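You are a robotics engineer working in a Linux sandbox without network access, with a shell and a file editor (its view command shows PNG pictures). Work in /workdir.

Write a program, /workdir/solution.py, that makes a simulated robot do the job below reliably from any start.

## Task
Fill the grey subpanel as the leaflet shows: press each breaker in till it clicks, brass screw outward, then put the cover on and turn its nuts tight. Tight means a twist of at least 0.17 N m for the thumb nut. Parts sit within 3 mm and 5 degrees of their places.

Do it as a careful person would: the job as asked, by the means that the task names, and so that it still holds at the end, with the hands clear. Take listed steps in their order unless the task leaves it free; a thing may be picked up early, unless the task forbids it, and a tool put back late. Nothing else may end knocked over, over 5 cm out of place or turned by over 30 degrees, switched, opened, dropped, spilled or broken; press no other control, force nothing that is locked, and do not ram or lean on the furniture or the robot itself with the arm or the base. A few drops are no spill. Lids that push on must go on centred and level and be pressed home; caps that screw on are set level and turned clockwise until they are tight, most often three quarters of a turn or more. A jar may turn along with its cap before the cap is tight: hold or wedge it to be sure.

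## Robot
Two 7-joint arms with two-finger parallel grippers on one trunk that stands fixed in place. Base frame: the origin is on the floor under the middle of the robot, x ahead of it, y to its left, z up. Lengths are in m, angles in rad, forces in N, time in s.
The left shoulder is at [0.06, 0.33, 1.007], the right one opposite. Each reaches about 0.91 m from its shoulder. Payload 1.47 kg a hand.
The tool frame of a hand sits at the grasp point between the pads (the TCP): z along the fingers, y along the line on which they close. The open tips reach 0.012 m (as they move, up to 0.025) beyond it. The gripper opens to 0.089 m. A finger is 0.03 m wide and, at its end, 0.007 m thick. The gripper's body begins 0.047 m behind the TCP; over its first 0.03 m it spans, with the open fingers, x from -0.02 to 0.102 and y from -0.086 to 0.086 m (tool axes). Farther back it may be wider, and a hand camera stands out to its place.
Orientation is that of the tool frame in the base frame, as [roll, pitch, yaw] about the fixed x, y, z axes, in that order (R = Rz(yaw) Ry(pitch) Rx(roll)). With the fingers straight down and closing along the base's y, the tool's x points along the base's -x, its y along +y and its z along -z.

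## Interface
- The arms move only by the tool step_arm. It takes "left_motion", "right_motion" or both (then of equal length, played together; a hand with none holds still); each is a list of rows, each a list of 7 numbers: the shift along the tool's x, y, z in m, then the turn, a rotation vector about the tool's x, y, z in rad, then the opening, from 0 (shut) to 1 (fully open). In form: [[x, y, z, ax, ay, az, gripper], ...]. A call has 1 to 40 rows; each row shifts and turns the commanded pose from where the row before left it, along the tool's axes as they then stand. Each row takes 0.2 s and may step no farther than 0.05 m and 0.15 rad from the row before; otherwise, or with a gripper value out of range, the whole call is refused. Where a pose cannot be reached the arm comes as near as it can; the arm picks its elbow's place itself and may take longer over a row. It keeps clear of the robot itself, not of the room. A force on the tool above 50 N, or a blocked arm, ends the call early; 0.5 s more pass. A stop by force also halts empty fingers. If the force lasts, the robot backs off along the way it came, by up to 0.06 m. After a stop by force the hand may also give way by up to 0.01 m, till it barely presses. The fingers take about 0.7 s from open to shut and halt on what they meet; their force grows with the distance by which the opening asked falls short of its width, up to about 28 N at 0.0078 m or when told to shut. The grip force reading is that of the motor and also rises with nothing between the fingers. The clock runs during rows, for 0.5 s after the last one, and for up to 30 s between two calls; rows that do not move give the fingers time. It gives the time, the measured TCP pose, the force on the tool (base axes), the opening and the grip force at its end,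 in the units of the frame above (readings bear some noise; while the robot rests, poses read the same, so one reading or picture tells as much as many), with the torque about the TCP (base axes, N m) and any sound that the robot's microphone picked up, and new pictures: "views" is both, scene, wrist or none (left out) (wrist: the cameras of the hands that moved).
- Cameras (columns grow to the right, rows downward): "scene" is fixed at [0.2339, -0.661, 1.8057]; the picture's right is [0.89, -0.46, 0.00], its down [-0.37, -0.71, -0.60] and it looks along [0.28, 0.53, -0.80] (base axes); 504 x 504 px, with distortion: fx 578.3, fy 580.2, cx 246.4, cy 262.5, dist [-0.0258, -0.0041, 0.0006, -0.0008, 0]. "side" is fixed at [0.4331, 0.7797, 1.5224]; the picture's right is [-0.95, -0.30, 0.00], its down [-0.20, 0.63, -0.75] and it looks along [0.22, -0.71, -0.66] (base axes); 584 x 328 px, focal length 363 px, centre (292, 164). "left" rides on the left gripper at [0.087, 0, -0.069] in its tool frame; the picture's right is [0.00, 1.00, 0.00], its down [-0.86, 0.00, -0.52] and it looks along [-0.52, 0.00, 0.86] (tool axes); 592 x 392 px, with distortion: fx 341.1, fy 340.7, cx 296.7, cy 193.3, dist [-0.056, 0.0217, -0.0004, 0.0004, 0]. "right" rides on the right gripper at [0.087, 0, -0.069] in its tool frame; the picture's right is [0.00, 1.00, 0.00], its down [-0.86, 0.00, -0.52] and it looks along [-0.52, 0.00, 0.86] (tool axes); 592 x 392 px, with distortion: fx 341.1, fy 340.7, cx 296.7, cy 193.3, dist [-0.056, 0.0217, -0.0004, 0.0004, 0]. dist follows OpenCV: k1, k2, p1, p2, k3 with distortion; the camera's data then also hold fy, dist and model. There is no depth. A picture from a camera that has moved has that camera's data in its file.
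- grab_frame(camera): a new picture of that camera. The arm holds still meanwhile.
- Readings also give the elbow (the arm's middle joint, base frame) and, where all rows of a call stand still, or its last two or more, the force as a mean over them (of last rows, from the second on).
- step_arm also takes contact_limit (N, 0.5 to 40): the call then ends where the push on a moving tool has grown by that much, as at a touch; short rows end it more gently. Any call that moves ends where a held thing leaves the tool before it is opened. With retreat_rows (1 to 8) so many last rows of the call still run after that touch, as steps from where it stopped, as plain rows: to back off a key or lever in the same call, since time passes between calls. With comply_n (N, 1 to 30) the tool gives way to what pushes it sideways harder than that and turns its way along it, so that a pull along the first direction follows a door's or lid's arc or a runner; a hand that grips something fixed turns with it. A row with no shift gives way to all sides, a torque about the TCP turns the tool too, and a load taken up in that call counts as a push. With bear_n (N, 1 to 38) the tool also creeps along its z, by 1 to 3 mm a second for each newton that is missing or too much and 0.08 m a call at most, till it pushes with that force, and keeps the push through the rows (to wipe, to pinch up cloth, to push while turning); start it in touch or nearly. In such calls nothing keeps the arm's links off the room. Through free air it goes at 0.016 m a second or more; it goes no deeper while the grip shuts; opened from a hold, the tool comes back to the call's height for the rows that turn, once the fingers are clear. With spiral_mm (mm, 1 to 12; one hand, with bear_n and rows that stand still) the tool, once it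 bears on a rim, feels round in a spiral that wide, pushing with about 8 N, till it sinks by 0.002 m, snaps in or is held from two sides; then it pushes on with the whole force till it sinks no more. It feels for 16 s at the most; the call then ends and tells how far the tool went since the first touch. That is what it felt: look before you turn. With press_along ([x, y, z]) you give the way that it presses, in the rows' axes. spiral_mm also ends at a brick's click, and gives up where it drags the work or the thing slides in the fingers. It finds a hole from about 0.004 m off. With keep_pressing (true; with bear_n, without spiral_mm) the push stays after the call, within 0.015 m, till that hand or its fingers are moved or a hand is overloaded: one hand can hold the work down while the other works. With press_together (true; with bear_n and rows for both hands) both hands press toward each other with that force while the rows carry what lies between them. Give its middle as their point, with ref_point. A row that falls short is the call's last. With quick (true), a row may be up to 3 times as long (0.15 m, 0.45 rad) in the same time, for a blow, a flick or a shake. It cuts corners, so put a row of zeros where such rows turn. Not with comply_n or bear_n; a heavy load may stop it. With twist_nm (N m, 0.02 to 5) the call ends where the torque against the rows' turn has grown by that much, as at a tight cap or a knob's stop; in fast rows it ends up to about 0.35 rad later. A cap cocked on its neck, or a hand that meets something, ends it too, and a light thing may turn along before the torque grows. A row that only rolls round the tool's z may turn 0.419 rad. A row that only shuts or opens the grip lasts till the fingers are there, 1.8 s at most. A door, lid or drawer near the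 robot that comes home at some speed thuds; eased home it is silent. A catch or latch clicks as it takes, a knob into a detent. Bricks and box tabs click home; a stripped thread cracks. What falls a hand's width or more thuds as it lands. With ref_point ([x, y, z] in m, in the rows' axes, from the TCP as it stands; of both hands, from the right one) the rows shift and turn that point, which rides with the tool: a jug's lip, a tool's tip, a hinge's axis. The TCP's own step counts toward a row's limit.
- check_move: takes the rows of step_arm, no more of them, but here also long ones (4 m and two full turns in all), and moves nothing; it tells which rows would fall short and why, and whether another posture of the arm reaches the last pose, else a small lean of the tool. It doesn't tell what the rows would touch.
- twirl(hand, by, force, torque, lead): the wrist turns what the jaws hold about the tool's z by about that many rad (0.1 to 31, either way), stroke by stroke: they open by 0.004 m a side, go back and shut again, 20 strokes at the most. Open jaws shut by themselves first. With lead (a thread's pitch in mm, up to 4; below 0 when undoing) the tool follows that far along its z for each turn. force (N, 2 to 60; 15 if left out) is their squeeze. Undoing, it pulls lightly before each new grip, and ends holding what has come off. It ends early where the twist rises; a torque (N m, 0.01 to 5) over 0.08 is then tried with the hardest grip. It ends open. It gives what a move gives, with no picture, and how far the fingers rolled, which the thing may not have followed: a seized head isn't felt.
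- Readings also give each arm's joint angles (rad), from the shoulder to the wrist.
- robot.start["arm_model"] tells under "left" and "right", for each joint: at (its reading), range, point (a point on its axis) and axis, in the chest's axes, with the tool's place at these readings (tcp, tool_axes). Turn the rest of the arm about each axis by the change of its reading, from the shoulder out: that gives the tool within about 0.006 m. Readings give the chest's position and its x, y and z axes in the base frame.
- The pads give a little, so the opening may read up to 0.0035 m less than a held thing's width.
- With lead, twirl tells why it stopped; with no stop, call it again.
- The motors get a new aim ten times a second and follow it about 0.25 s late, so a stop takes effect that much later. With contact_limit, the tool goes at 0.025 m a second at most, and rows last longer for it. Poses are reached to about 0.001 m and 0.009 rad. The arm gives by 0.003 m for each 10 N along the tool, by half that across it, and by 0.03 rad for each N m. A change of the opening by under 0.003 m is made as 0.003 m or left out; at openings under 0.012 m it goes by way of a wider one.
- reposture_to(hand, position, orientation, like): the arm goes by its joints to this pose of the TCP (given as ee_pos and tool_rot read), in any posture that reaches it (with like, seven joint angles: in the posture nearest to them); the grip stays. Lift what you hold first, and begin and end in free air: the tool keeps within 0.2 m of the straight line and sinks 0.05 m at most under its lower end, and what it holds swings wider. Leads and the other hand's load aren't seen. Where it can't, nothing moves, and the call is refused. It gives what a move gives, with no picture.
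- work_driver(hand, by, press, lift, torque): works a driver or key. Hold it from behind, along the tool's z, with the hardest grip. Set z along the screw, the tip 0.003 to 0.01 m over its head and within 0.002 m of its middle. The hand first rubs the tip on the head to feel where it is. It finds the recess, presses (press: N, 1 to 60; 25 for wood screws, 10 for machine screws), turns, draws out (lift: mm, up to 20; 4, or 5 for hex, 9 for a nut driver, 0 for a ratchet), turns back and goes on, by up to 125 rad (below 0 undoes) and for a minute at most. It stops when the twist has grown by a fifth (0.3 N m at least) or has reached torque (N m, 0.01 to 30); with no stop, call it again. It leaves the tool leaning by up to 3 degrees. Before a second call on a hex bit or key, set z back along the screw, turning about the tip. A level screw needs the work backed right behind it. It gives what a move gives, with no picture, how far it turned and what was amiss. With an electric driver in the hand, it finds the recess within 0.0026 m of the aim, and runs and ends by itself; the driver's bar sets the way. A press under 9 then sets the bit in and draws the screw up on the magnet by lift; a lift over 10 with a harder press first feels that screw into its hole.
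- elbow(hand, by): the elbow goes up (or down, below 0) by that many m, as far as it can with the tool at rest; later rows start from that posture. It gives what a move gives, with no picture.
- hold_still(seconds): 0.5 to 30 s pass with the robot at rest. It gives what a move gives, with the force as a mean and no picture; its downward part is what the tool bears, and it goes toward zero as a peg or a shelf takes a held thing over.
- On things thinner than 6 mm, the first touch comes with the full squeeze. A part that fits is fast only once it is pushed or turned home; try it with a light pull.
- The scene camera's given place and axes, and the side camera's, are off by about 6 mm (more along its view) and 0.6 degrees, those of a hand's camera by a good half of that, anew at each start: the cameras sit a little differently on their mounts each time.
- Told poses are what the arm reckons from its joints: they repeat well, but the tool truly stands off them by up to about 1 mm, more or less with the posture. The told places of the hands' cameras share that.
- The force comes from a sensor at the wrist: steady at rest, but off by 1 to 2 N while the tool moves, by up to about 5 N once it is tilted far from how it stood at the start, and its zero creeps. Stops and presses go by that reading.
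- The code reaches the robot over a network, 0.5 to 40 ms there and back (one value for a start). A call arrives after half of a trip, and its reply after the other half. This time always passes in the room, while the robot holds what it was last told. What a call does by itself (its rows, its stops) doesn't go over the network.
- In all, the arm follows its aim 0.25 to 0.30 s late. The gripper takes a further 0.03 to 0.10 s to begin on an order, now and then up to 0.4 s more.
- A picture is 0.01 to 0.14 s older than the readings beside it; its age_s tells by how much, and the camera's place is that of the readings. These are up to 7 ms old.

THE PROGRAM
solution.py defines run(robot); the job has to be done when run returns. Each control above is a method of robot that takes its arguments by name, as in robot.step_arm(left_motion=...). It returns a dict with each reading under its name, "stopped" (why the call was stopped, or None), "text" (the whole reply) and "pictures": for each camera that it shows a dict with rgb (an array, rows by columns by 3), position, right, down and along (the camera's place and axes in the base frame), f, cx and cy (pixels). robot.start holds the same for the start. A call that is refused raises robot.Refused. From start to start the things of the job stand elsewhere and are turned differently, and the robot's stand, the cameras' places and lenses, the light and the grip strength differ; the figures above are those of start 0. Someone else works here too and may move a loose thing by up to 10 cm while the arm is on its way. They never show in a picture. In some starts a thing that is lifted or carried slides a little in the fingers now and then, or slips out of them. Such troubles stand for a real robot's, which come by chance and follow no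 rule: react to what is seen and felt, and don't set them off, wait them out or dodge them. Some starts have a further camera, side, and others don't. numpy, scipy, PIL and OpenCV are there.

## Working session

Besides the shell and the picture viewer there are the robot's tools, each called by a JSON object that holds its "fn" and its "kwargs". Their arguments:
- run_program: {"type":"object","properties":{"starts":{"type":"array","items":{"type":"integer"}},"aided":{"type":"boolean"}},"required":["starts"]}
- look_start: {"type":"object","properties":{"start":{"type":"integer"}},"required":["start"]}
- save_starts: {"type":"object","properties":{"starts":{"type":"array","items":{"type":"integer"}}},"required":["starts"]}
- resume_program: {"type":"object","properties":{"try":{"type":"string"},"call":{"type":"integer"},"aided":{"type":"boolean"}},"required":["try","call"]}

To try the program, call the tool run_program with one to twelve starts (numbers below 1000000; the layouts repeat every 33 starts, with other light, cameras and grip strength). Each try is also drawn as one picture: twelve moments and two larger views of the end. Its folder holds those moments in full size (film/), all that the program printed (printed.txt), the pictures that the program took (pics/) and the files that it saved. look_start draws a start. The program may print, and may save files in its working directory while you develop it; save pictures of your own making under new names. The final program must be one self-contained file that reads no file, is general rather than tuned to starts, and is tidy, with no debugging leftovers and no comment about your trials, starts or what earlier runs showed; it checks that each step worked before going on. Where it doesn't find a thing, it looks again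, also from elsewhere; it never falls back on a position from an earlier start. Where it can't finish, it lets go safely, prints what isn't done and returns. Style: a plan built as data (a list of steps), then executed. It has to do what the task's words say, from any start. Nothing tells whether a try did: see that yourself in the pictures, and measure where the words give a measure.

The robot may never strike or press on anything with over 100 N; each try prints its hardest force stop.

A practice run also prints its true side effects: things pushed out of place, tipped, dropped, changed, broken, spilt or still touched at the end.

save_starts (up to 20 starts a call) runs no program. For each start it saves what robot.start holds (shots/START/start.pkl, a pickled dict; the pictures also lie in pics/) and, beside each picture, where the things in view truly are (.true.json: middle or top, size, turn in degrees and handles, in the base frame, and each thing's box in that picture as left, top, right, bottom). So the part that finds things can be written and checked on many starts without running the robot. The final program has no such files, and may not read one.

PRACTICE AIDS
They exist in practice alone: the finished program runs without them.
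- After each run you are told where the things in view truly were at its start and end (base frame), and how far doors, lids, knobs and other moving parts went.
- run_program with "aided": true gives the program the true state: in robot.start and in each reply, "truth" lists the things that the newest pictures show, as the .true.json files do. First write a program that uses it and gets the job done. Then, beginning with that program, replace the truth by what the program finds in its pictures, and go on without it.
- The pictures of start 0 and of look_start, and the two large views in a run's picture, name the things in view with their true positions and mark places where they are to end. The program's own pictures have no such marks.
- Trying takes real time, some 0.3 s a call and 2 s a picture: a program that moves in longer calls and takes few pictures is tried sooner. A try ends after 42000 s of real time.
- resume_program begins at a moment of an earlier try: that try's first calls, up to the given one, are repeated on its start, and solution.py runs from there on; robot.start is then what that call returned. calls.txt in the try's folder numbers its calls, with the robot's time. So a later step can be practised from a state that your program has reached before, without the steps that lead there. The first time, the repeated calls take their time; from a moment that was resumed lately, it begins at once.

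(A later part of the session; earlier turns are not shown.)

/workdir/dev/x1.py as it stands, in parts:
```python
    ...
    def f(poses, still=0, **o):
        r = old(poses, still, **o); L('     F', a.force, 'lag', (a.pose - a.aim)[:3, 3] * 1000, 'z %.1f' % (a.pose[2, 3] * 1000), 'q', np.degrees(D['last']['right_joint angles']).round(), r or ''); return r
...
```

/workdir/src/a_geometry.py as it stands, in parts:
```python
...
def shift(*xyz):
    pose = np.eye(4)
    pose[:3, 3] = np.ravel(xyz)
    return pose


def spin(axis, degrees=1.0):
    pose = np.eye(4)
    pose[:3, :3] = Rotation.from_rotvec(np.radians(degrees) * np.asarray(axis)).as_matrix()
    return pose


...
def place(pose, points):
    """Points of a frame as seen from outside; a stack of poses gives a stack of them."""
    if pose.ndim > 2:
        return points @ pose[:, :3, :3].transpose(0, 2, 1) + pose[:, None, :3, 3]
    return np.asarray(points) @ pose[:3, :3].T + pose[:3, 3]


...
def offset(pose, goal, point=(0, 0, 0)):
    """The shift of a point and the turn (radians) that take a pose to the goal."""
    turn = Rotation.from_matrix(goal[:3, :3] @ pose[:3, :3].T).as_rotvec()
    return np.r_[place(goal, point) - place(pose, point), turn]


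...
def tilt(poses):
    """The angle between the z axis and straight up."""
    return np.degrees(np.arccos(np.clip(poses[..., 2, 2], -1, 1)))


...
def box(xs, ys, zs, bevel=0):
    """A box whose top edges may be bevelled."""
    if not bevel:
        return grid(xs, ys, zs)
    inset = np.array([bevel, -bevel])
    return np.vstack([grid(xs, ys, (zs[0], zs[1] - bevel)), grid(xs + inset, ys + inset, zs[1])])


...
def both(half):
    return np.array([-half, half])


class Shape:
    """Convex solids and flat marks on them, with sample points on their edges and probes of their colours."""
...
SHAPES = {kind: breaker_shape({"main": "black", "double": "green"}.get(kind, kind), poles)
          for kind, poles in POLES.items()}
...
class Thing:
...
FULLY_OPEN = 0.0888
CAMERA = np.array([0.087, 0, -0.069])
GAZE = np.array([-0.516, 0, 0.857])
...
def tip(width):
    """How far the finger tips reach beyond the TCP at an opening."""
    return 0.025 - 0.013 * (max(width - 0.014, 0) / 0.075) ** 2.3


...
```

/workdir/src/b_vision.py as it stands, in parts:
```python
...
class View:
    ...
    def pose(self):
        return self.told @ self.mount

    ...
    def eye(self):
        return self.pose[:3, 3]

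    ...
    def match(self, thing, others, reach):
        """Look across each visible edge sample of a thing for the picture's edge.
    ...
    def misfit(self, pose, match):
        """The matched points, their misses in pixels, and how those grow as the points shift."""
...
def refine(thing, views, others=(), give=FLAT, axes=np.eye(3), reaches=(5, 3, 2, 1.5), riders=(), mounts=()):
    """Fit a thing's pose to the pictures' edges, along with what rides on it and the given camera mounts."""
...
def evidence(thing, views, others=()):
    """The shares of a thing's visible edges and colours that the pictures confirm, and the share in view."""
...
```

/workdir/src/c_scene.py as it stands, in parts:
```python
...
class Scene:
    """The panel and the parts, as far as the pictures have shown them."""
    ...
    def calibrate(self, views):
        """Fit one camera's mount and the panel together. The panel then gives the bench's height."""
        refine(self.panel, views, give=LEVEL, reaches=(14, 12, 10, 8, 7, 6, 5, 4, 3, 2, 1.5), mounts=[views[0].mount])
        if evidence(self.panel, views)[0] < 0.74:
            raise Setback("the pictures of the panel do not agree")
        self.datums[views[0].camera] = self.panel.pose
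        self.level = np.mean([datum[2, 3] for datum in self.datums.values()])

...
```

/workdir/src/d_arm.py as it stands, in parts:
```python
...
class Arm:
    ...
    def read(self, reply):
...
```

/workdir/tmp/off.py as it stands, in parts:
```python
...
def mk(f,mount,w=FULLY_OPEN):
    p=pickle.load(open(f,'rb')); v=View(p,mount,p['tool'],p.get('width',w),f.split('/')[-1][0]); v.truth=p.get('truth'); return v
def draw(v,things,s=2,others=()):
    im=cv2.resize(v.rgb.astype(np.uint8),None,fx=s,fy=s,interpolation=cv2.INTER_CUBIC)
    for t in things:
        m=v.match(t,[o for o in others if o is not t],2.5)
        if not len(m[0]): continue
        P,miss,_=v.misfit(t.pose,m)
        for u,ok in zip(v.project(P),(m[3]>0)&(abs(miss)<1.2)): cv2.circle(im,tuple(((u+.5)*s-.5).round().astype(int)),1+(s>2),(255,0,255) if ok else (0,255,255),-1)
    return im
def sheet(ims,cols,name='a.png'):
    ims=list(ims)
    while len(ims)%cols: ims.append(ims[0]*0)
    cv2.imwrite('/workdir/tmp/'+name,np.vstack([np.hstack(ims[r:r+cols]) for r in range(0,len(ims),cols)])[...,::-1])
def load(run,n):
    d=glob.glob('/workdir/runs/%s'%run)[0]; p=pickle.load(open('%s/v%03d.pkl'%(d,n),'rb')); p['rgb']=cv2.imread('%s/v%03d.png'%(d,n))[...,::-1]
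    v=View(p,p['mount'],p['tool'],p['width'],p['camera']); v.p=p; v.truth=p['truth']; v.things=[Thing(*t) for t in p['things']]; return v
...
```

```bash
cd /workdir; cut -c1-420 runs/021_start200/log.txt
```

```text
    0 c38 ['pictures', 'stopped', 'taken', 'text', 'truth']
  361 c39 ['right']
  363 c40      F [ 1.6 -0.5  0.5] lag [-0.5  0.9  0.5] z 869.0 q [ 48.  46. -35.  88.  25.  26.   9.] 
  363 c41   v501 panel [ 0.  -0.1 -0.  -0.1  0.1  0. ] e0.87
  364 c42      F [ 1.8 -0.1  0.7] lag [-0.   0.2  0.5] z 856.0 q [ 48.  47. -34.  88.  25.  25.   9.] 
  365 c43      F [2.1 0.  0.9] lag [0. 0. 0.] z 842.1 q [ 47.  48. -33.  88.  25.  23.   8.] stopped in row 4 (right hand): the force on the tool changed by as much as was asked; the commanded pose now lies on the row's line, as far along as the tool got
  365 c43   touch HIT [0.2 0.3 6.6] F [2.1 0.  0.9] 
  366 c44      F [ 2.6 -0.5  5.7] lag [0.7 0.1 4.9] z 842.0 q [ 47.  48. -33.  88.  25.  23.   8.] 
  367 c45      F [ 2.7 -0.7 10.7] lag [1.3 0.5 9.9] z 842.0 q [ 47.  48. -33.  89.  26.  22.   8.] 
  368 c46      F [-1.1 -1.6 16.9] lag [ 2.   0.8 14.9] z 842.0 q [ 47.  48. -33.  89.  26.  22.   8.] 
  369 c47      F [-1.5 -1.8 22.1] lag [ 3.2  1.3 19.7] z 841.8 q [ 47.  48. -33.  89.  26.  21.   8.] 
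  369 c48      F [-0.4 -0.8 26.5] lag [ 4.5  1.8 24.7] z 841.8 q [ 47.  48. -32.  90.  26.  20.   8.] 
  370 c49      F [-1.1 -0.9 31.3] lag [ 5.8  2.3 29.7] z 841.8 q [ 47.  47. -32.  90.  26.  19.   8.] 
  371 c50      F [-1.1 -0.6 36.6] lag [ 7.2  2.9 34.8] z 841.9 q [ 47.  47. -32.  91.  26.  19.   8.] 
  372 c51    !  stopped in row 1 (right hand): the arm was blocked; the commanded pose is now the measured one
  372 c51      F [0.7 0.  3.2] lag [0. 0. 0.] z 842.1 q [ 47.  47. -32.  91.  26.  18.   8.] stopped in row 1 (right hand): the arm was blocked; the commanded pose is now the measured one
  373 c52      F [ 1.9 -0.3  0.8] lag [ 0.1 -0.7 -1. ] z 851.1 q [ 47.  47. -33.  88.  24.  24.   9.] 
  373 c52   forget main [754.2 -97.  785.5] truth[0.8 1.  0.5] tilt 0
  373 c52 the breaker did not click
  376 c53      F [-3.9 -1.7  9.7] lag [ 6.7 -0.4 -6.3] z 845.8 q [ 46.  49. -33.  86.  24.  24.   9.] 
  385 c54    !  stopped in row 40 (right hand): the arm was blocked; the commanded pose is now the measured one
  385 c54      F [2.4 0.4 2. ] lag [0. 0. 0.] z 849.5 q [ 42.  53. -31.  78.  24.  23.   9.] stopped in row 40 (right hand): the arm was blocked; the commanded pose is now the measured one
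  386 c55      F [ 2.1 -0.1  2.9] lag [-0.2 -0.1  0. ] z 849.5 q [ 42.  53. -31.  78.  24.  23.   9.] 
  387 c56      F [ 1.6 -0.8  0.5] lag [ 0.3 -0.1 -1.9] z 927.6 q [ 43.  47. -34.  76.  21.  32.  11.] 
Traceback (most recent call last):
  File "solution.py", line 1636, in run
    job = Job(Spy(robot)); D['job'] = job; plan = globals().get('prepare', lambda j: PLAN)(job)
                                                  ~~~~~~~~~~~~~~~~~~~~~~~~~~~~~~~~~~~~~~~~^^^^^
  File "solution.py", line 1669, in prepare
    g = a.robot.grab_frame(camera='right'); out.append((g['clock'], *g['pictures']['right']['position'])); time.sleep(0.08)
                                                        ~^^^^^^^^^
KeyError: 'clock'
```

```bash
cd /workdir; awk '/STEP turn nut 1/{f=1} /RECOVER/{f=0} f' runs/020_start203/log.txt | cut -c1-170;  awk '/STEP turn nut 2/{f=1} /STEP turn nut 3/{f=0} f' runs/020_start203/log.txt | grep -v "False" | cut -c1-190; awk '/STEP turn nut 2/{f=1} f' runs/020_start202/log.txt | grep -E "hand nut|touch.*seat|twist|True|level|panel" | cut -c1-190
```

```text
 1036 c858 STEP turn nut 1 tight real 1481
 1036 c859  HOP nut [535.2 -38.9 748.6] tilt 0 left final c0.6 w22/36 lean 25>25 wind -1>-5 slack 224>94
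 1044 c861   touch free [-0.9 -0.2  1.3] F [ 0.5 -0.1  0.1] 
 1044 c862   v147 follow flat nut ok [ -1.1  -3.4   0.1   0.    0.  -11. ] e0.85 c0.70 s0.29  truth[ 8.8 49.3 -1.7] tilt 0
 1044 c862   v147 follow flat nut ok [ -1.9  -2.7  -0.   -0.    0.  -41.7] e0.94 c0.84 s0.28  truth[-17.2  97.4  -2.8] tilt 0
 1050 c865   touch free [-0.1 -0.4 -0.6] F [ 0.  -0.1  0.2] 
 1055 c869   v148 follow hand nut ok [-2.6  2.2 -5.9  6.7  6.8  0.1] e0.72 c0.67 s0.22  truth[-74.5 146.5 -94.8] tilt 0
 1055 c869   v148 panel [-0.3  0.1 -0.2 -0.1 -0.1 -0. ] e0.76
 1061 c875   touch free [-0.2 -0.6  0.1] F [ 0.5 -0.3 -0.3] seat[ -0.   -0.5  15.1   0.3  -0.1 -74.7]
 1061 c876   v149 follow hand nut ok [-0.  -0.  -1.4 -0.2 -0.2 -0. ] e0.80 c0.52 s0.22  truth[-76.5 149.3 -79.9] tilt 0
 1061 c876   v149 panel [-0.9 -0.7  0.  -0.1 -0.  -0.1] e0.87
 1067 c883   touch HIT [ 0.1  0.1 12.8] F [ 0.4 -0.4 -0.2] seat[  0.2   0.1   6.8   0.1  -0.  -74.7]
 1067 c883   let go seat [  0.2   0.1   6.8   0.1  -0.  -74.7] F [ 0.4 -0.4 -0.2]
 1069 c886   v150 panel [-1.4 -0.6  0.1  0.2  0.1  0. ] e0.90
 1069 c886   v150 follow free nut FAILED [0. 0. 0. 0. 0. 0.] e0.10 c0.04 s0.28 seat[  0.3   0.5   7.   -0.   -0.2 -74.8] truth[-76.  149.4 -73.3] tilt 0
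 1069 c886   forget nut [ 619.  -142.4  820.3] truth[-76.  149.4 -73.3] tilt 0
turn nut 1 tight: the nut does not sit on its seat
 1390 c1090 STEP turn nut 2 tight real 1884
 1390 c1091  HOP nut [552.9 -46.4 748.3] tilt 0 right final c0.6 w22/36 lean 25>25 wind -19>9 slack 253>121
 1398 c1093   touch free [-0.1 -0.5  0.7] F [-1.5  0.3  0.1] 
 1398 c1094   v187 follow flat nut ok [  0.1   3.1  -0.    0.   -0.  -27. ] e0.90 c0.90 s0.29  truth[ 0.  -0.8 -1.3] tilt 0
 1403 c1096   touch free [-0.1 -0.4  0.8] F [-1.4  0.1  0.2] 
 1408 c1100   v188 follow hand nut ok [-0.2  1.2  2.6  1.9 -1.9  0. ] e0.80 c0.69 s0.19  truth[-0.  -1.5 -1.7] tilt 1
 1408 c1100   v188 panel [-1.6  0.5  1.9  0.  -0.1 -0.1] e0.57
 1411 c1102   touch free [-0.4  0.1 -0.4] F [-1.6  0.4 -0.5] seat[-0.3  0.2 14.6  0.2 -0.2 15.1]
 1411 c1103   v189 follow hand nut ok [ 0.1  0.   0.3  0.1 -0.1  0. ] e0.80 c0.58 s0.19  truth[-0.1 -1.5 -2.2] tilt 3
 1411 c1103   v189 panel [-1.4  2.1  2.6  0.2  0.   0.1] e0.32
 1414 c1105   touch HIT [ 0.7 -1.2 10.8] F [-1.2 -0.2  0.3] seat[ 0.6 -1.2  4.8  0.   0.2 14.8]
 1414 c1105   let go seat [ 0.6 -1.2  4.8  0.   0.2 14.8] F [-1.2 -0.2  0.3]
 1416 c1108   v190 panel [-1.3  0.8  1.2  0.1 -0.1 -0. ] e0.26
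 1416 c1108   v190 follow free nut ok [ 0.1 -0.2 -0.9 -1.  -1.9 -1.2] e0.94 c0.92 s0.29 seat[ 0.8 -0.4  5.7 -1.1 -1.5 13.7] truth[-0.1 -1.  -1.4] tilt 0
 1424 c1111   v191 panel [ 0.7  0.1 -0.4 -0.  -0.  -0.1] e0.89
 1431 c1113   touch free [-0.4 -1.5  0.3] F [0.  0.  0.3] 
 1552 c1164    twist stop stopped in row 22 (left hand): the torque grew by the amount asked; the commanded pose is  M [0.01, -0.09, -0.07] F [ 0.7 -1.4  0.2]
 1556 c1166   stroke 167 True
 1558 c1169    twist stop stopped in row 3 (left hand): the torque grew by the amount asked; the commanded pose is n M [-0.05, -0.03, -0.18] F [-1.6  0.5  1.2]
 1561 c1171   stroke 8 True
 1562 c1173   v192 panel [ 0.4  0.1 -0.3 -0.4 -0.2 -0.1] e0.53
 1562 c1173   v192 follow level nut ok [ -0.4  -0.9  -0.8   0.    0.  -16.6] e0.92 c0.91 s0.29 seat[ -0.4  -0.9  -0.8  -0.    0.  -16.6] truth[0.2 2.1 1. ] tilt 0
 1353 c1047   v167 follow hand nut ok [ 0.9 -0.6  2.9 -1.5 -2.6 -0. ] e0.83 c0.34 s0.19  
 1353 c1047   v167 panel [ 0.4 -0.1 -0.   0.1 -0.1  0.1] e0.82
 1356 c1050   touch free [-0.2 -0.2 -0.3] F [ 0.4  0.3 -0.5] seat[-0.1 -0.1 14.7  0.  -0.1 29.5]
 1356 c1051   v168 follow hand nut ok [ 0.2 -0.2  0.2  0.1  0.2  0. ] e0.86 c0.31 s0.20  
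 1356 c1051   v168 panel [ 0.6 -0.3  0.   0.1 -0.1  0.1] e0.21
 1358 c1052   touch HIT [ 0.8 -0.3 13.8] F [ 2.9 -0.5 -1.1] seat[ 0.9 -0.2  7.8  0.2 -0.1 29.6]
 1360 c1055   v169 panel [ 0.5 -0.   0.3  0.1 -0.1  0.1] e0.64
 1362 c1057   v170 panel [ 0.8  0.2 -0.8  0.  -0.1  0.1] e0.62
 1490 c1111    twist stop stopped in row 21 (left hand): the torque grew by the amount asked; the commanded pose is  M [-0.04, 0.05, -0.14] F [2.1 1.5 0.3]
 1493 c1113   stroke 158 True
 1496 c1115    twist stop stopped in row 3 (left hand): the torque grew by the amount asked; the commanded pose is n M [0.07, 0.11, -0.15] F [ 0.9 -0.7  0.4]
 1498 c1117   stroke 17 True
 1499 c1119   v171 panel [ 0.3  0.9 -0.6 -0.3 -0.1 -0.2] e0.79
 1499 c1119   v171 follow level nut ok [ 0.   0.5  2.1  0.  -0.   0.1] e0.83 c0.92 s0.29 seat[ 0.1  0.5  2.1  0.  -0.   0.1] 
 1518 c1129   v173 follow hand nut ok [-0.1  0.3 -1.4  1.8 -3.2  0. ] e0.81 c0.45 s0.21  
 1518 c1129   v173 panel [-0.   0.4  1.   0.   0.1  0. ] e0.73
 1521 c1131   touch free [-0.1 -0.1 -0.1] F [ 0.1 -0.4  0.1] seat[   0.2   -0.1   14.9    0.8   -0.  -179.9]
 1521 c1132   v174 follow hand nut ok [ 0.   0.3  0.  -0.2  0.3 -0. ] e0.83 c0.49 s0.19  
 1521 c1132   v174 panel [-0.5  0.8  0.8 -0.   0.   0.1] e0.71
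 1524 c1134   touch HIT [ 0.2  0.  11.9] F [ 0.4 -0.4  0.9] seat[  0.1  -0.    5.9   0.3   0.1 179.9]
 1526 c1137   v175 panel [-0.3  1.   0.8  0.   0.1  0.1] e0.73
 1529 c1139   v176 panel [-0.3  1.2  1.  -0.   0.2  0.1] e0.77
 1700 c1229    twist stop stopped in row 14 (right hand): the torque grew by the amount asked; the commanded pose is M [0.02, 0.07, -0.21] F [ 1.  -0.8  0.9]
 1704 c1231   stroke 115 True
 1707 c1233    twist stop stopped in row 4 (right hand): the torque grew by the amount asked; the commanded pose is  M [0.13, 0.22, -0.11] F [-0.3 -1.   0.9]
 1709 c1235   stroke 25 True
 1710 c1237   v177 panel [0.1 0.7 0.9 0.1 0.2 0.1] e1.00
 1710 c1237   v177 follow level nut ok [-0.3 -0.1  1.1 -0.   0.   4.3] e0.98 c0.83 s0.28 seat[-0.3 -0.1  1.1 -0.   0.   4.3] 
```

```bash
cd /workdir; grep -E "HOP|follow hand" runs/020_start203/log.txt | grep -v nut | awk '/HOP/{print; n=0; next} {n++; if(n<=2) print}' | sed -E 's/^ *[0-9]+ c[0-9]+ +//; s/slack.*//; s/follow hand//' | cut -c1-130 | sed -n '8,52p'
```

```text
v30  double ok [ 0.3 -0.  -0.2  0.  -0.   0. ] e0.85 c0.78 s0.35  truth[-0.4  1.6 -0.1] tilt 0
HOP double [602.  342.7 776. ] tilt 0 left stage [576. 224.] tilt 0 c4.8 w50/59 lean 25>25 wind 15>-88 
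v35  double ok [-0.4 -0.6 -0.5 -0.   0.1 -0.1] e0.81 c0.78 s0.31  truth[0.4 1.8 0. ] tilt 1
HOP double [576.7 223.  775.6] tilt 0 left final c2.8 w50/59 lean 35>35 wind 119>38 
v38  double ok [-0.1 -0.5  0.7  0.   0.1  0.1] e0.96 c0.91 s0.27  truth[ 0.4  2.1 -1.1] tilt 0
v39  double ok [ 0.5 -0.2  0.1  0.1 -0.3 -0.1] e0.94 c0.93 s0.27  truth[-0.1  1.6 -0.9] tilt 0
HOP red [ 761.4 -314.8  776.8] tilt 0 right stage [ 714. -286.] tilt 0 c4.6 w25/34 lean 25>25 wind -21>95 
v44  red ok [-0.7 -0.  -0.3 -0.1 -0.1 -0.1] e0.90 c0.85 s0.26  truth[ 0.4 -0.9 -0.6] tilt 0
HOP red [ 594.8 -254.4  776.8] tilt 0 right stage [546. 128.] tilt 0 c4.6 w25/34 lean 25>25 wind -10>60 
v47  red ok [-0.8 -0.7 -0.5 -0.  -0.1 -0. ] e0.90 c0.85 s0.27  truth[ 1.2 -0.1 -1. ] tilt 0
HOP red [ 564.  -201.9  776.3] tilt 0 right stage [ 558. -196.] tilt 0 c4.2 w25/34 lean 25>25 wind -25>73 
v50  red ok [-0.7  0.2  0.3  0.1 -0.2 -0.2] e0.88 c0.88 s0.26  truth[ 0.8 -0.4 -0.8] tilt 0
HOP red [546.2 129.6 776.2] tilt 0 left final c1.5 w25/34 lean 25>25 wind -75>26 
v53  red ok [ 1.1 -0.1  0.2  0.1 -0.3  0. ] e0.93 c0.83 s0.31  truth[-0.5  1.9 -0.1] tilt 0
v54  red ok [ 0.3 -0.4  0.5  0.1  0.1  0. ] e0.92 c0.85 s0.31  truth[-0.3  1.7 -1. ] tilt 0
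HOP red [ 715.  -286.7  776.4] tilt 0 right final c1.7 w25/34 lean 20>20 wind -103>-24 
v59  red ok [ 0.2  1.1  0.5 -0.3  0.6 -0.1] e0.92 c0.84 s0.31  truth[-0.4 -1.  -1.5] tilt 1
v60  red ok [ 0.5 -0.3 -0.1 -0.3 -0.  -0.2] e0.94 c0.85 s0.31  truth[-0.9 -1.9 -1.4] tilt 1
HOP red [ 744.5 -417.3  776.4] tilt 0 right final c0.6 w25/34 lean 25>25 wind 29>-33 
v65  red ok [ 0.   1.2  0.8 -0.1 -0.1 -0.1] e0.93 c0.81 s0.27  truth[ 0.1 -1.7 -1.3] tilt 1
v66  red ok [-0.3  0.1 -6.9  0.   3.6 -0. ] e0.94 c0.86 s0.24  truth[-0.8 -1.6 -1.2] tilt 4
HOP red [ 559.3 -193.7  776.5] tilt 0 right final c2.0 w25/34 lean 30>30 wind 75>-36 
v71  red ok [ 0.4  0.5  0.8  0.  -0.4 -0. ] e0.81 c0.85 s0.24  truth[-1.2 -1.3 -2.6] tilt 1
v72  red ok [-0.6  0.9 -0.7 -0.1  0.8 -0. ] e0.84 c0.85 s0.19  truth[ 0.2 -2.1 -1.2] tilt 1
HOP blue [ 692.7 -214.1  776.6] tilt 0 right stage [ 558. -196.] tilt 0 c4.3 w25/34 lean 25>25 wind -3>64 
v77  blue ok [-0.4 -0.3 -0.3 -0.  -0.1 -0. ] e0.90 c0.83 s0.27  truth[ 1.  -0.7 -0.5] tilt 1
HOP blue [ 559.5 -195.3  776.2] tilt 0 right final c2.6 w25/34 lean 30>30 wind -137>-36 
v80  blue ok [ 3.   0.5 -5.7 -0.1 -6.3  0.1] e0.68 c0.91 s0.33  truth[-2.3 -0.8  5.5] tilt 0
v81  blue ok [-0.9  0.5  5.4 -0.   5.7 -0.1] e0.73 c0.95 s0.23  truth[-0.8 -2.   0. ] tilt 6
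HOP blue [ 553.3 -428.8  776.7] tilt 0 right final c0.6 w25/34 lean 25>25 wind 15>-26 
v87  blue ok [-0.9  0.9 -0.4 -0.   2.1 -0.4] e0.77 c0.88 s0.26  truth[ 0.6 -2.1  0.9] tilt 2
v88  blue ok [ 0.2  0.1 -0.8 -0.1 -0.1 -0.2] e0.80 c0.81 s0.26  truth[ 1.1 -1.5  1.2] tilt 3
HOP blue [ 586.5 -300.5  776.7] tilt 0 right final c0.6 w25/34 lean 25>25 wind -3>-26 
v101  blue ok [-0.2  1.1  0.  -0.2  0.1 -0.2] e0.93 c0.76 s0.27  truth[-0.3 -1.1 -1.6] tilt 1
v102  blue ok [-0.2  0.3 -0.1 -0.1  0.1 -0.1] e0.92 c0.78 s0.27  truth[ 0.  -1.3 -1.1] tilt 0
HOP blue [ 615.  -194.8  776.3] tilt 0 right final c1.6 w25/34 lean 25>25 wind -0>-30 
v112  blue ok [ 0.1  0.5  0.5 -0.2 -0.2 -0.1] e0.80 c0.79 s0.26  truth[-0.8 -1.8 -1. ] tilt 2
v113  blue ok [ 0.1  0.4  0.3 -0.1 -0.1 -0.2] e0.83 c0.76 s0.26  truth[-0.2 -1.  -1.5] tilt 2
HOP blue [ 806.1 -185.   776.7] tilt 0 right final c1.7 w25/34 lean 25>25 wind 12>-24 
v118  blue ok [-0.9  1.2  0.6 -0.2  0.3 -0.1] e0.89 c0.86 s0.24  truth[ 0.1 -1.8 -1.8] tilt 2
v119  blue ok [-0.9  0.  -1.3 -0.   3.5 -0.1] e0.92 c0.89 s0.24  truth[ 0.2 -1.5 -1.7] tilt 3
HOP blue [ 675.6 -108.4  789.6] tilt 11 right final c7.5 w40/49 lean 15>10 wind 74>74 
v126  blue ok [-0.5  0.7 -4.2 -2.1 -0.2 -0.1] e0.97 c0.87 s0.38  truth[ 0.7 -0.5 -1.6] tilt 2
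v127  blue ok [ 0.3  0.1  0.1 -0.1 -0.1 -0. ] e0.98 c0.84 s0.37  truth[ 0.1 -0.6 -1.4] tilt 0
HOP white [ 587.9 -363.3  777.3] tilt 0 right final c2.7 w25/34 lean 25>25 wind -159>-27 
```

```bash
cd /workdir; cat > tmp/q6.py <<'EOF'
exec(open('/workdir/tmp/off.py').read())
import re
U=np.array([1e3]*3+[57.3]*3)
log=open('/workdir/runs/020_start203/log.txt').read()
ns=[int(n) for n in re.findall(r'v(\d+) follow hand (?:red|blue|white)',log)]
for n in ns[10:48]:
    v=load('020_start203',n); t=[t for t in v.things if t.held][0]; oth=[o for o in v.things if o is not t]
    u=min([u for u in v.truth if t.kind in u['name']],key=lambda u:norm(u['centre']-t.centre))
    g=Thing(t.kind,t.pose); refine(g,[v],oth,np.array([.01,.003,.01,.05,.2,.02]),v.p['tool'][:3,:3])
    lev=offset(spin(Z,np.degrees(np.arctan2(g.pose[1,0],g.pose[0,0]))),g.pose)[3:]; lev=g.pose[:3,:3].T@lev*57.3
    top=place(inv(v.p['tool']),place(g.pose,[0,0,.057]))*1000
    print(n,t.kind,'roll %.1f pitch %.1f'%tuple(lev[:2]),'tilt %.1f'%tilt(g.pose),'truth',u['tilt'],'y@grip %.1f'%top[1],'e%.2f'%evidence(g,[v],oth)[0],(u['centre']-g.centre)*1000,'w%.1f'%(v.p['width']*1000))
EOF
python tmp/q6.py
```

```text
66 red roll -0.6 pitch -0.9 tilt 1.1 truth 4 y@grip -1.3 e0.55 [-1.47 -1.68 -9.27] w24.8
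67 red roll 0.1 pitch -0.4 tilt 0.4 truth 0 y@grip -1.4 e0.92 [-0.1  -1.69 -1.46] w24.8
71 red roll -1.4 pitch -0.6 tilt 1.5 truth 1 y@grip -0.7 e0.84 [-0.75 -1.95 -1.96] w24.8
72 red roll -1.5 pitch -0.8 tilt 1.7 truth 1 y@grip -1.1 e0.80 [ 0.11 -2.51 -1.09] w24.8
73 red roll 0.8 pitch -0.0 tilt 0.8 truth 1 y@grip -1.1 e0.90 [-0.07 -0.92 -1.42] w24.8
77 blue roll 0.7 pitch 0.0 tilt 0.7 truth 1 y@grip -0.4 e0.92 [ 0.91 -0.68 -0.53] w24.8
80 blue roll -1.4 pitch -2.0 tilt 2.5 truth 0 y@grip -0.8 e0.71 [-0.93 -0.67 -1.68] w24.8
81 blue roll -1.1 pitch 0.7 tilt 1.2 truth 6 y@grip -0.1 e0.65 [-1.7  -0.64  4.69] w24.8
82 blue roll -0.1 pitch 0.7 tilt 0.7 truth 1 y@grip -1.4 e0.90 [-0.11 -1.65 -2.01] w24.8
83 blue roll -0.3 pitch 0.2 tilt 0.4 truth 0 y@grip -1.4 e0.90 [-0.02 -1.86 -1.09] w24.8
87 blue roll 1.8 pitch 0.4 tilt 1.8 truth 2 y@grip -1.3 e0.95 [-0.93 -1.83 -0.77] w24.8
88 blue roll 1.6 pitch -0.2 tilt 1.6 truth 3 y@grip -1.2 e0.82 [ 1.11 -1.15  1.  ] w24.8
89 blue roll 0.9 pitch 0.0 tilt 0.9 truth 3 y@grip -1.3 e0.78 [ 1.28 -1.96  1.18] w24.8
90 blue roll 1.2 pitch -0.3 tilt 1.2 truth 3 y@grip -1.2 e0.81 [ 1.32 -1.65  0.07] w24.8
91 blue roll 0.7 pitch -0.2 tilt 0.7 truth 2 y@grip -1.2 e0.77 [ 0.92 -1.31  0.69] w24.8
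92 blue roll 0.7 pitch -0.1 tilt 0.7 truth 2 y@grip -1.0 e0.79 [ 1.82 -1.52  1.02] w24.8
93 blue roll 1.3 pitch 0.0 tilt 1.3 truth 3 y@grip -1.2 e0.79 [ 1.13 -1.55  1.3 ] w24.8
94 blue roll 0.8 pitch -0.3 tilt 0.9 truth 2 y@grip -1.3 e0.82 [ 1.63 -0.89  1.05] w24.8
95 blue roll 0.7 pitch -0.1 tilt 0.7 truth 2 y@grip -1.2 e0.77 [ 1.15 -0.78  1.4 ] w24.8
101 blue roll 0.6 pitch 0.1 tilt 0.6 truth 1 y@grip -1.2 e0.94 [-0.25 -1.03 -1.58] w24.8
102 blue roll 0.2 pitch 0.1 tilt 0.2 truth 0 y@grip -1.5 e0.91 [ 0.02 -1.25 -1.09] w24.8
103 blue roll 0.2 pitch -0.1 tilt 0.2 truth 0 y@grip -1.2 e0.83 [ 0.06 -1.52 -1.1 ] w24.8
104 blue roll 0.3 pitch -0.1 tilt 0.3 truth 2 y@grip -1.2 e0.82 [ 0.75 -0.84  0.13] w24.8
105 blue roll 0.2 pitch -0.1 tilt 0.2 truth 2 y@grip -1.2 e0.81 [ 1.08 -1.21  0.3 ] w24.8
106 blue roll 0.2 pitch -0.1 tilt 0.2 truth 2 y@grip -1.3 e0.82 [ 0.77 -0.79  0.67] w24.8
107 blue roll 0.1 pitch -0.0 tilt 0.1 truth 2 y@grip -1.3 e0.81 [ 1.03 -0.99  0.42] w24.8
108 blue roll 0.1 pitch -0.1 tilt 0.1 truth 2 y@grip -1.3 e0.80 [ 1.49 -1.76  0.17] w24.8
112 blue roll 1.1 pitch 0.2 tilt 1.1 truth 2 y@grip -0.7 e0.79 [-0.81 -1.69 -0.98] w24.8
113 blue roll 0.5 pitch 0.3 tilt 0.6 truth 2 y@grip -1.1 e0.84 [-0.21 -1.12 -1.62] w24.8
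114 blue roll 2.1 pitch -0.3 tilt 2.1 truth 2 y@grip -1.4 e0.90 [-0.41 -1.06 -1.66] w24.8
118 blue roll 2.0 pitch -4.1 tilt 4.6 truth 2 y@grip -1.2 e0.71 [ 0.86 -1.2  -0.85] w24.8
119 blue roll 0.2 pitch -0.5 tilt 0.5 truth 3 y@grip -1.3 e0.71 [-0.36 -1.52 -2.78] w24.8
120 blue roll 0.6 pitch -0.3 tilt 0.7 truth 1 y@grip -1.2 e0.90 [ 0.37 -1.88 -1.56] w24.8
126 blue roll -0.1 pitch -0.2 tilt 0.2 truth 2 y@grip -0.5 e0.49 [ 0.77 -0.67 -4.98] w40.0
127 blue roll 0.2 pitch 0.3 tilt 0.4 truth 0 y@grip -0.3 e0.98 [ 0.05 -0.64 -1.37] w40.0
128 blue roll -0.3 pitch 0.5 tilt 0.6 truth 0 y@grip -0.3 e0.96 [ 0.63 -0.74 -1.23] w40.0
132 white roll 0.2 pitch 1.2 tilt 1.2 truth 3 y@grip -0.8 e0.63 [-0.23 -1.11 -6.77] w24.8
133 white roll -0.3 pitch 0.3 tilt 0.5 truth 0 y@grip -1.4 e0.91 [-0.09 -1.58 -1.4 ] w24.8
```

```bash
cd /workdir; cat > tmp/q7.py <<'EOF'
exec(open('/workdir/tmp/off.py').read())
import re
U=np.array([1e3]*3+[57.3]*3)
def pads(): 
    t=tip(FULLY_OPEN)*1e3; return Shape([box(both(15),s*np.array([44.4,51.4]),(t-42,t)) for s in (-1,1)],step=1.5)
SHAPES['pads']=pads(); ims=[]
for s in (200,201,202,203):
  p=pickle.load(open('/workdir/runs/020_start%d/state37.pkl'%s,'rb'))
  log=open('/workdir/runs/020_start%d/log.txt'%s).read()
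  ns=[int(n) for n in re.findall(r'v(\d+) follow hand (?:red|blue|white|double|main) ok',log)]
  ys={'left':[],'right':[]}; nominal=load('020_start%d'%s,1); C=np.eye(4); C[:3,3]=CAMERA; C[:3,:3]=np.array([Y,np.cross(GAZE,Y),GAZE]).T/norm(GAZE); C[:3,1]=Y; C[:3,:3]=np.array([Y,np.cross(GAZE/norm(GAZE),Y),GAZE/norm(GAZE)]).T
  for n in ns[:60]:
    v=load('020_start%d'%s,n); t=[t for t in v.things if t.held][0]; oth=[o for o in v.things if o is not t]
    g=Thing(t.kind,t.pose); refine(g,[v],oth,np.array([.01,.003,.01,.05,.2,.02]),v.p['tool'][:3,:3])
    if evidence(g,[v],oth)[0]>.85: ys[v.camera].append(place(C@inv(v.told),place(g.pose,[0,0,.057]))[1]*1000)
  for cam,nn in (('left',range(1,10)),('right',range(10,19))):
    vs=[load('020_start%d'%s,n) for n in nn]
    for v in vs: v.mount=p['mounts'][cam=='right']; v.told=C; v.fingers=[]
    g=Thing('pads',np.eye(4)); refine(g,vs,(),np.array([.005]*3+[.002]*3),reaches=(8,6,5,3,2,1.5))
    print(s,cam,'pads',offset(np.eye(4),g.pose,(0,0,0))*U,'e%.2f'%evidence(g,vs)[0],'held y %.2f +- %.2f (%d)'%(np.median(ys[cam]),np.std(ys[cam]),len(ys[cam])))
    if s>201: ims.append(draw(vs[3],[g],2)[450:,100:1100])
sheet(ims,1)
EOF
python tmp/q7.py 2>&1 | grep -v -i warn
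```

```text
  return _methods._mean(a, axis=axis, dtype=dtype,
  ret = ret.dtype.type(ret / rcount)
  ret = _var(a, axis=axis, dtype=dtype, out=out, ddof=ddof,
  arrmean = um.true_divide(arrmean, div, out=arrmean,
  ret = ret.dtype.type(ret / rcount)
200 left pads [ 1.08 -0.25 -1.08 -0.47  0.06 -0.43] e0.67 held y 0.04 +- 0.00 (2)
200 right pads [ 0.85 -0.69 -0.96 -0.56  0.14 -0.4 ] e0.70 held y -0.66 +- 0.22 (8)
201 left pads [ 1.8  -0.18 -1.29  0.03 -0.08  0.02] e0.61 held y nan +- nan (0)
201 right pads [ 1.53  0.39 -1.5  -0.19  0.04 -0.2 ] e0.69 held y nan +- nan (0)
202 left pads [ 1.28 -0.03 -1.19  0.12  0.22 -0.12] e0.66 held y -0.11 +- 0.05 (16)
202 right pads [ 1.39  0.04 -0.73  0.48 -0.13 -0.13] e0.61 held y -0.43 +- 0.06 (28)
203 left pads [ 2.16  0.26 -0.83 -0.    0.02 -0.22] e0.58 held y 0.35 +- 0.07 (9)
203 right pads [ 2.43 -0.73 -1.79  0.25 -0.37  0.23] e0.56 held y -1.16 +- 0.08 (21)
```

View /workdir/tmp/a.png

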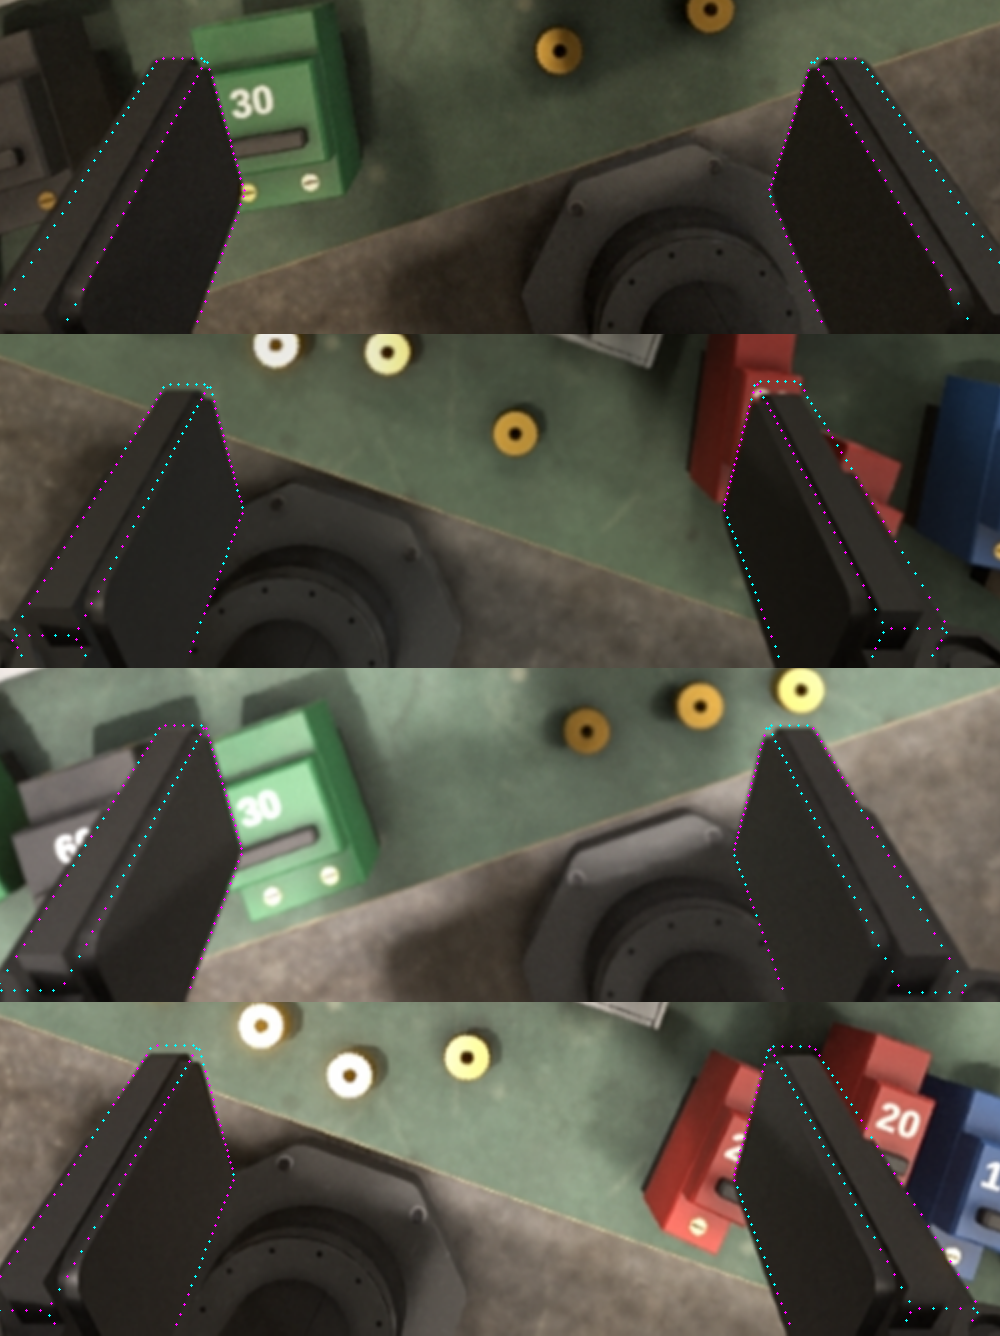

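```bash
cd /workdir; cat tmp/t15.py | head -30; ls runs/018_start200 | tr '\n' ' '
```

```text
from off import *
STOCK=Counter(main=1,double=2,red=4,blue=4,white=2,cover=1,nut=4)
for s in map(int,sys.argv[1:]):
    t0=time.time(); M={h:np.eye(4) for h in 'lr'}; W={h:[mk(f'../runs/018_start{s}/{h}{i}.pkl',M[h]) for i in range(9)] for h in 'lr'}
    S=Scene(STOCK); S.find_panel(W['l'][2:4]); t1=time.time(); p0=S.panel.pose
    for h in 'lr': S.calibrate(W[h][2:])
    t2=time.time(); V=W['l'][:4]+W['r'][:4]; S.discover(V,BENCH,False); t3=time.time()
    T=[Thing(*t) for t in pickle.load(open(f'w{s}.pkl','rb'))[0]]
    err=[min([np.abs(offset(t.pose,q.pose)*[1000,1000,1000,57,57,57*(t.kind!='nut')]).max() for q in S.things if q.kind==t.kind],default=99) for t in T]
    tr=[trust(t,V,S.others(t)) for t in S.things[1:]]
    print(s,'t',round(t1-t0),round(t2-t1),round(t3-t2),'p0',offset(p0,S.panel.pose)*[1000,1000,1000,57,57,57],'missing',dict(S.missing()),'err',round(max(err),2),'trust',min(tr).round(2),flush=True)
    pickle.dump([(t.kind,t.pose) for t in S.things],open(f'things{s}.pkl','wb'))
calls.txt film film.png l0.pkl l1.pkl l2.pkl l3.pkl l4.pkl l5.pkl l6.pkl l7.pkl l8.pkl log.txt pics printed.txt r0.pkl r1.pkl r2.pkl r3.pkl r4.pkl r5.pkl r6.pkl r7.pkl r8.pkl solution.py start.pkl 
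```

```bash
cd /workdir/tmp; cat > t18.py <<'EOF'
from off import *
from scipy.optimize import least_squares
U=np.array([1e3]*3+[57.3]*3)
g=GAZE/norm(GAZE); C=shift(CAMERA); C[:3,:3]=np.array([Y,np.cross(g,Y),g]).T
res=[]
for s in range(200,210):
    M={h:np.eye(4) for h in 'lr'}; W={h:[mk(f'../runs/018_start{s}/{h}{i}.pkl',M[h]) for i in range(9)] for h in 'lr'}
    S=Scene(Counter()); S.panel=Thing('panel',shift(.715,-.02,.74))
    for h in 'lr':
        S.calibrate(W[h][2:]); tools=[pickle.load(open(f'../runs/018_start{s}/{h}{i}.pkl','rb'))['tool'] for i in range(9)]
        rel=np.array([offset(C,inv(t)@v.told)*U for t,v in zip(tools,W[h])])
        print(s,h,'mount',offset(np.eye(4),M[h])*U,'told-nominal',np.median(rel,0),'e',np.array([evidence(S.panel,[v])[0] for v in W[h][2:]]).min(),flush=True)
        res.append((s,h,M[h].copy(),np.median(rel,0)))
pickle.dump(res,open('mounts18.pkl','wb'))
EOF
python t18.py
```

```text
200 l mount [ 1.47  2.39  2.77  0.22 -0.38  0.13] told-nominal [-0.51  0.26 -0.12 -0.   -0.11  0.05] e 0.8535791757049892
200 r mount [-3.4  -1.28 -0.86  0.    0.24  0.01] told-nominal [-0.09  0.11  0.05  0.01 -0.1   0.04] e 0.8552311435523114
201 l mount [ 2.13 -1.49 -1.31 -0.23  0.47 -0.2 ] told-nominal [-0.43 -0.24 -0.1  -0.07 -0.07  0.1 ] e 0.8178343949044586
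201 r mount [ 0.15 -0.81 -6.71 -0.14 -0.37 -0.19] told-nominal [-0.83 -0.13 -0.49 -0.07 -0.1   0.05] e 0.8482676224611708
202 l mount [-1.8   2.01  5.32  0.02  0.01 -0.21] told-nominal [-0.55  0.1  -0.29  0.01 -0.17  0.04] e 0.7870646766169154
202 r mount [ 2.09  1.25 -5.07  0.25  0.12 -0.27] told-nominal [ 0.01  0.05  0.07  0.05 -0.15  0.05] e 0.8370457209847597
203 l mount [ 1.83 -1.3  -4.15 -0.35 -0.15 -0.09] told-nominal [-0.54  0.22 -0.01 -0.02 -0.13  0.03] e 0.6439688715953308
203 r mount [ 2.05  1.25 -0.19 -0.05 -0.08 -0.26] told-nominal [ 0.01  0.21  0.28  0.03 -0.12  0.06] e 0.8721951219512195
204 l mount [-4.33 -1.63  5.74  0.02  0.13 -0.04] told-nominal [-0.32  0.17 -0.08  0.05 -0.09 -0.01] e 0.7654921020656136
204 r mount [ 1.45 -2.88  0.1  -0.52  0.27  0.68] told-nominal [-0.01 -0.35  0.18  0.06 -0.04 -0.04] e 0.7354709418837675
205 l mount [-0.92 -0.72  8.75 -0.3  -0.49  0.56] told-nominal [-0.75  0.02 -0.11 -0.   -0.11  0.04] e 0.8270750988142292
205 r mount [-0.62 -1.77 -6.87 -0.23 -0.09  0.38] told-nominal [-0.08  0.58  0.22  0.03 -0.13  0.03] e 0.6464285714285715
206 l mount [ 2.76 -1.68 -3.71  0.1   0.19  0.05] told-nominal [-0.61 -0.35  0.07 -0.02 -0.07 -0.04] e 0.8652392947103275
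206 r mount [3.23 2.8  2.64 0.26 0.14 0.02] told-nominal [-0.93  0.46 -0.42  0.02 -0.07 -0.05] e 0.8460764587525151
207 l mount [-1.02 -1.49 -7.57 -0.24  0.07 -0.13] told-nominal [-0.73 -0.2  -0.18  0.05 -0.05 -0.04] e 0.8370098039215687
207 r mount [-0.19 -4.64  0.4  -0.39 -0.05  0.23] told-nominal [-0.46  0.5  -0.17  0.02 -0.08 -0.05] e 0.7849898580121704
208 l mount [-3.68  4.25  3.31 -0.07  0.31  0.32] told-nominal [-0.61 -0.26 -0.12  0.06 -0.14  0.11] e 0.831081081081081
208 r mount [-1.85  2.17  0.96 -0.32 -0.15  0.1 ] told-nominal [-0.53  0.3  -0.24  0.05 -0.05  0.1 ] e 0.8583638583638583
209 l mount [ 0.89 -0.43 -4.13 -0.18 -0.53  0.  ] told-nominal [-0.36 -0.15  0.23 -0.02 -0.18 -0.01] e 0.698477157360406
209 r mount [-2.54  2.56 -4.01  0.22  0.08 -0.17] told-nominal [-0.87 -0.02 -0.42  0.04 -0.12  0.  ] e 0.8344827586206897
```

```bash
cd /workdir/tmp; cat > t19.py <<'EOF'
from off import *
U=np.array([1e3]*3+[57.3]*3)
g=GAZE/norm(GAZE); C=shift(CAMERA); C[:3,:3]=np.array([Y,np.cross(g,Y),g]).T; C=spin(Y,0)@C; C[:3,:3]=(spin(Y,-0.11)@C)[:3,:3]
sets=[]
for s,h,M,_ in pickle.load(open('mounts18.pkl','rb')):
    vs=[mk(f'../runs/018_start{s}/{h}{i}.pkl',M) for i in (0,2,4,6,8)]
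    for v in vs: v.told=C; v.fingers=[]
    sets.append(vs)
def trial(x0,x1,th,zt,L=30,show=False):
    SHAPES['pads']=Shape([box((x0,x1),s*np.array([44.4,44.4+th]),(zt-L,zt)) for s in (-1,1)],step=1.5); sh=SHAPES['pads']
    offs,es,cls=[],[],{}
    for vs in sets:
        t=Thing('pads',np.eye(4)); refine(t,vs,(),np.array([.005]*3+[.0001]*3),reaches=(8,6,4,3,2)); offs.append(t.pose[:3,3]*1e3); es.append(evidence(t,vs)[0])
        for v in vs:
            m=v.match(t,(),4); P,miss,slope=v.misfit(t.pose,m); q=m[0]*1e3
            c=t.centre*0+[0,0,0]
            for p,mi,w,sl in zip(q,miss,m[3],slope):
                k=('back' if abs(p[0]-x0)<.01 else 'front' if abs(p[0]-x1)<.01 else '')+('in' if abs(abs(p[1])-44.4)<.01 else 'out' if abs(abs(p[1])-44.4-th)<.01 else '')+('tip' if abs(p[2]-zt)<.01 else 'root' if abs(p[2]-zt+L)<.01 else '')
                out=p-[ (x0+x1)/2, np.sign(p[1])*(44.4+th/2), zt-L/2]; out=np.sign(out)*(np.abs(out)>=np.array([x1-x0,th,L])/2-.01)
                cls.setdefault(k,[]).append((mi*np.sign(sl@out),w))
    offs=np.array(offs); print((x0,x1,th,zt),'e %.2f'%np.mean(es),'mean',offs.mean(0),'sd',offs.std(0),{k:'%.1f(%.1f)'%(np.median([a for a,w in c if w>0]),np.mean([w for a,w in c])) for k,c in cls.items()},flush=True)
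    if show: sheet([draw(sets[i][1],[refine(Thing('pads',np.eye(4)),sets[i],(),np.array([.005]*3+[.0001]*3),reaches=(8,6,4,3,2))],3)[700:1100,170:620] for i in (0,3,4,7,9,12)],3)
for a in sys.argv[1:]: trial(*map(float,a.split(',')),show=True)
EOF
python t19.py " -15,15,7,12" " -14,14,7,12" " -14,13,7,12"
```

```text
(-15.0, 15.0, 7.0, 12.0) e 0.57 mean [ 1.42  0.01 -1.14] sd [0.72 0.32 0.55] {'outroot': '0.2(0.5)', 'inroot': '0.0(0.1)', 'frontroot': '0.6(0.2)', 'frontin': '-1.8(0.7)', 'backin': '-0.2(0.9)', 'intip': '-0.1(0.9)', 'frontout': '-0.7(0.8)', 'fronttip': '1.7(0.9)'}
(-14.0, 14.0, 7.0, 12.0) e 0.48 mean [ 1.44  0.02 -1.04] sd [0.72 0.31 0.54] {'outroot': '-0.0(0.5)', 'inroot': '0.3(0.1)', 'frontroot': '-1.0(0.2)', 'frontin': '0.0(0.7)', 'backin': '-1.4(0.9)', 'intip': '0.1(0.9)', 'frontout': '-2.7(0.7)', 'fronttip': '-0.4(0.9)'}
(-14.0, 13.0, 7.0, 12.0) e 0.47 mean [ 1.77  0.02 -1.05] sd [1.18 0.31 0.54] {'outroot': '0.0(0.5)', 'inroot': '0.3(0.1)', 'frontroot': '-1.1(0.2)', 'frontin': '-0.1(0.6)', 'backin': '-2.6(0.8)', 'intip': '0.1(0.9)', 'frontout': '-2.5(0.6)', 'fronttip': '-0.2(0.8)'}
```

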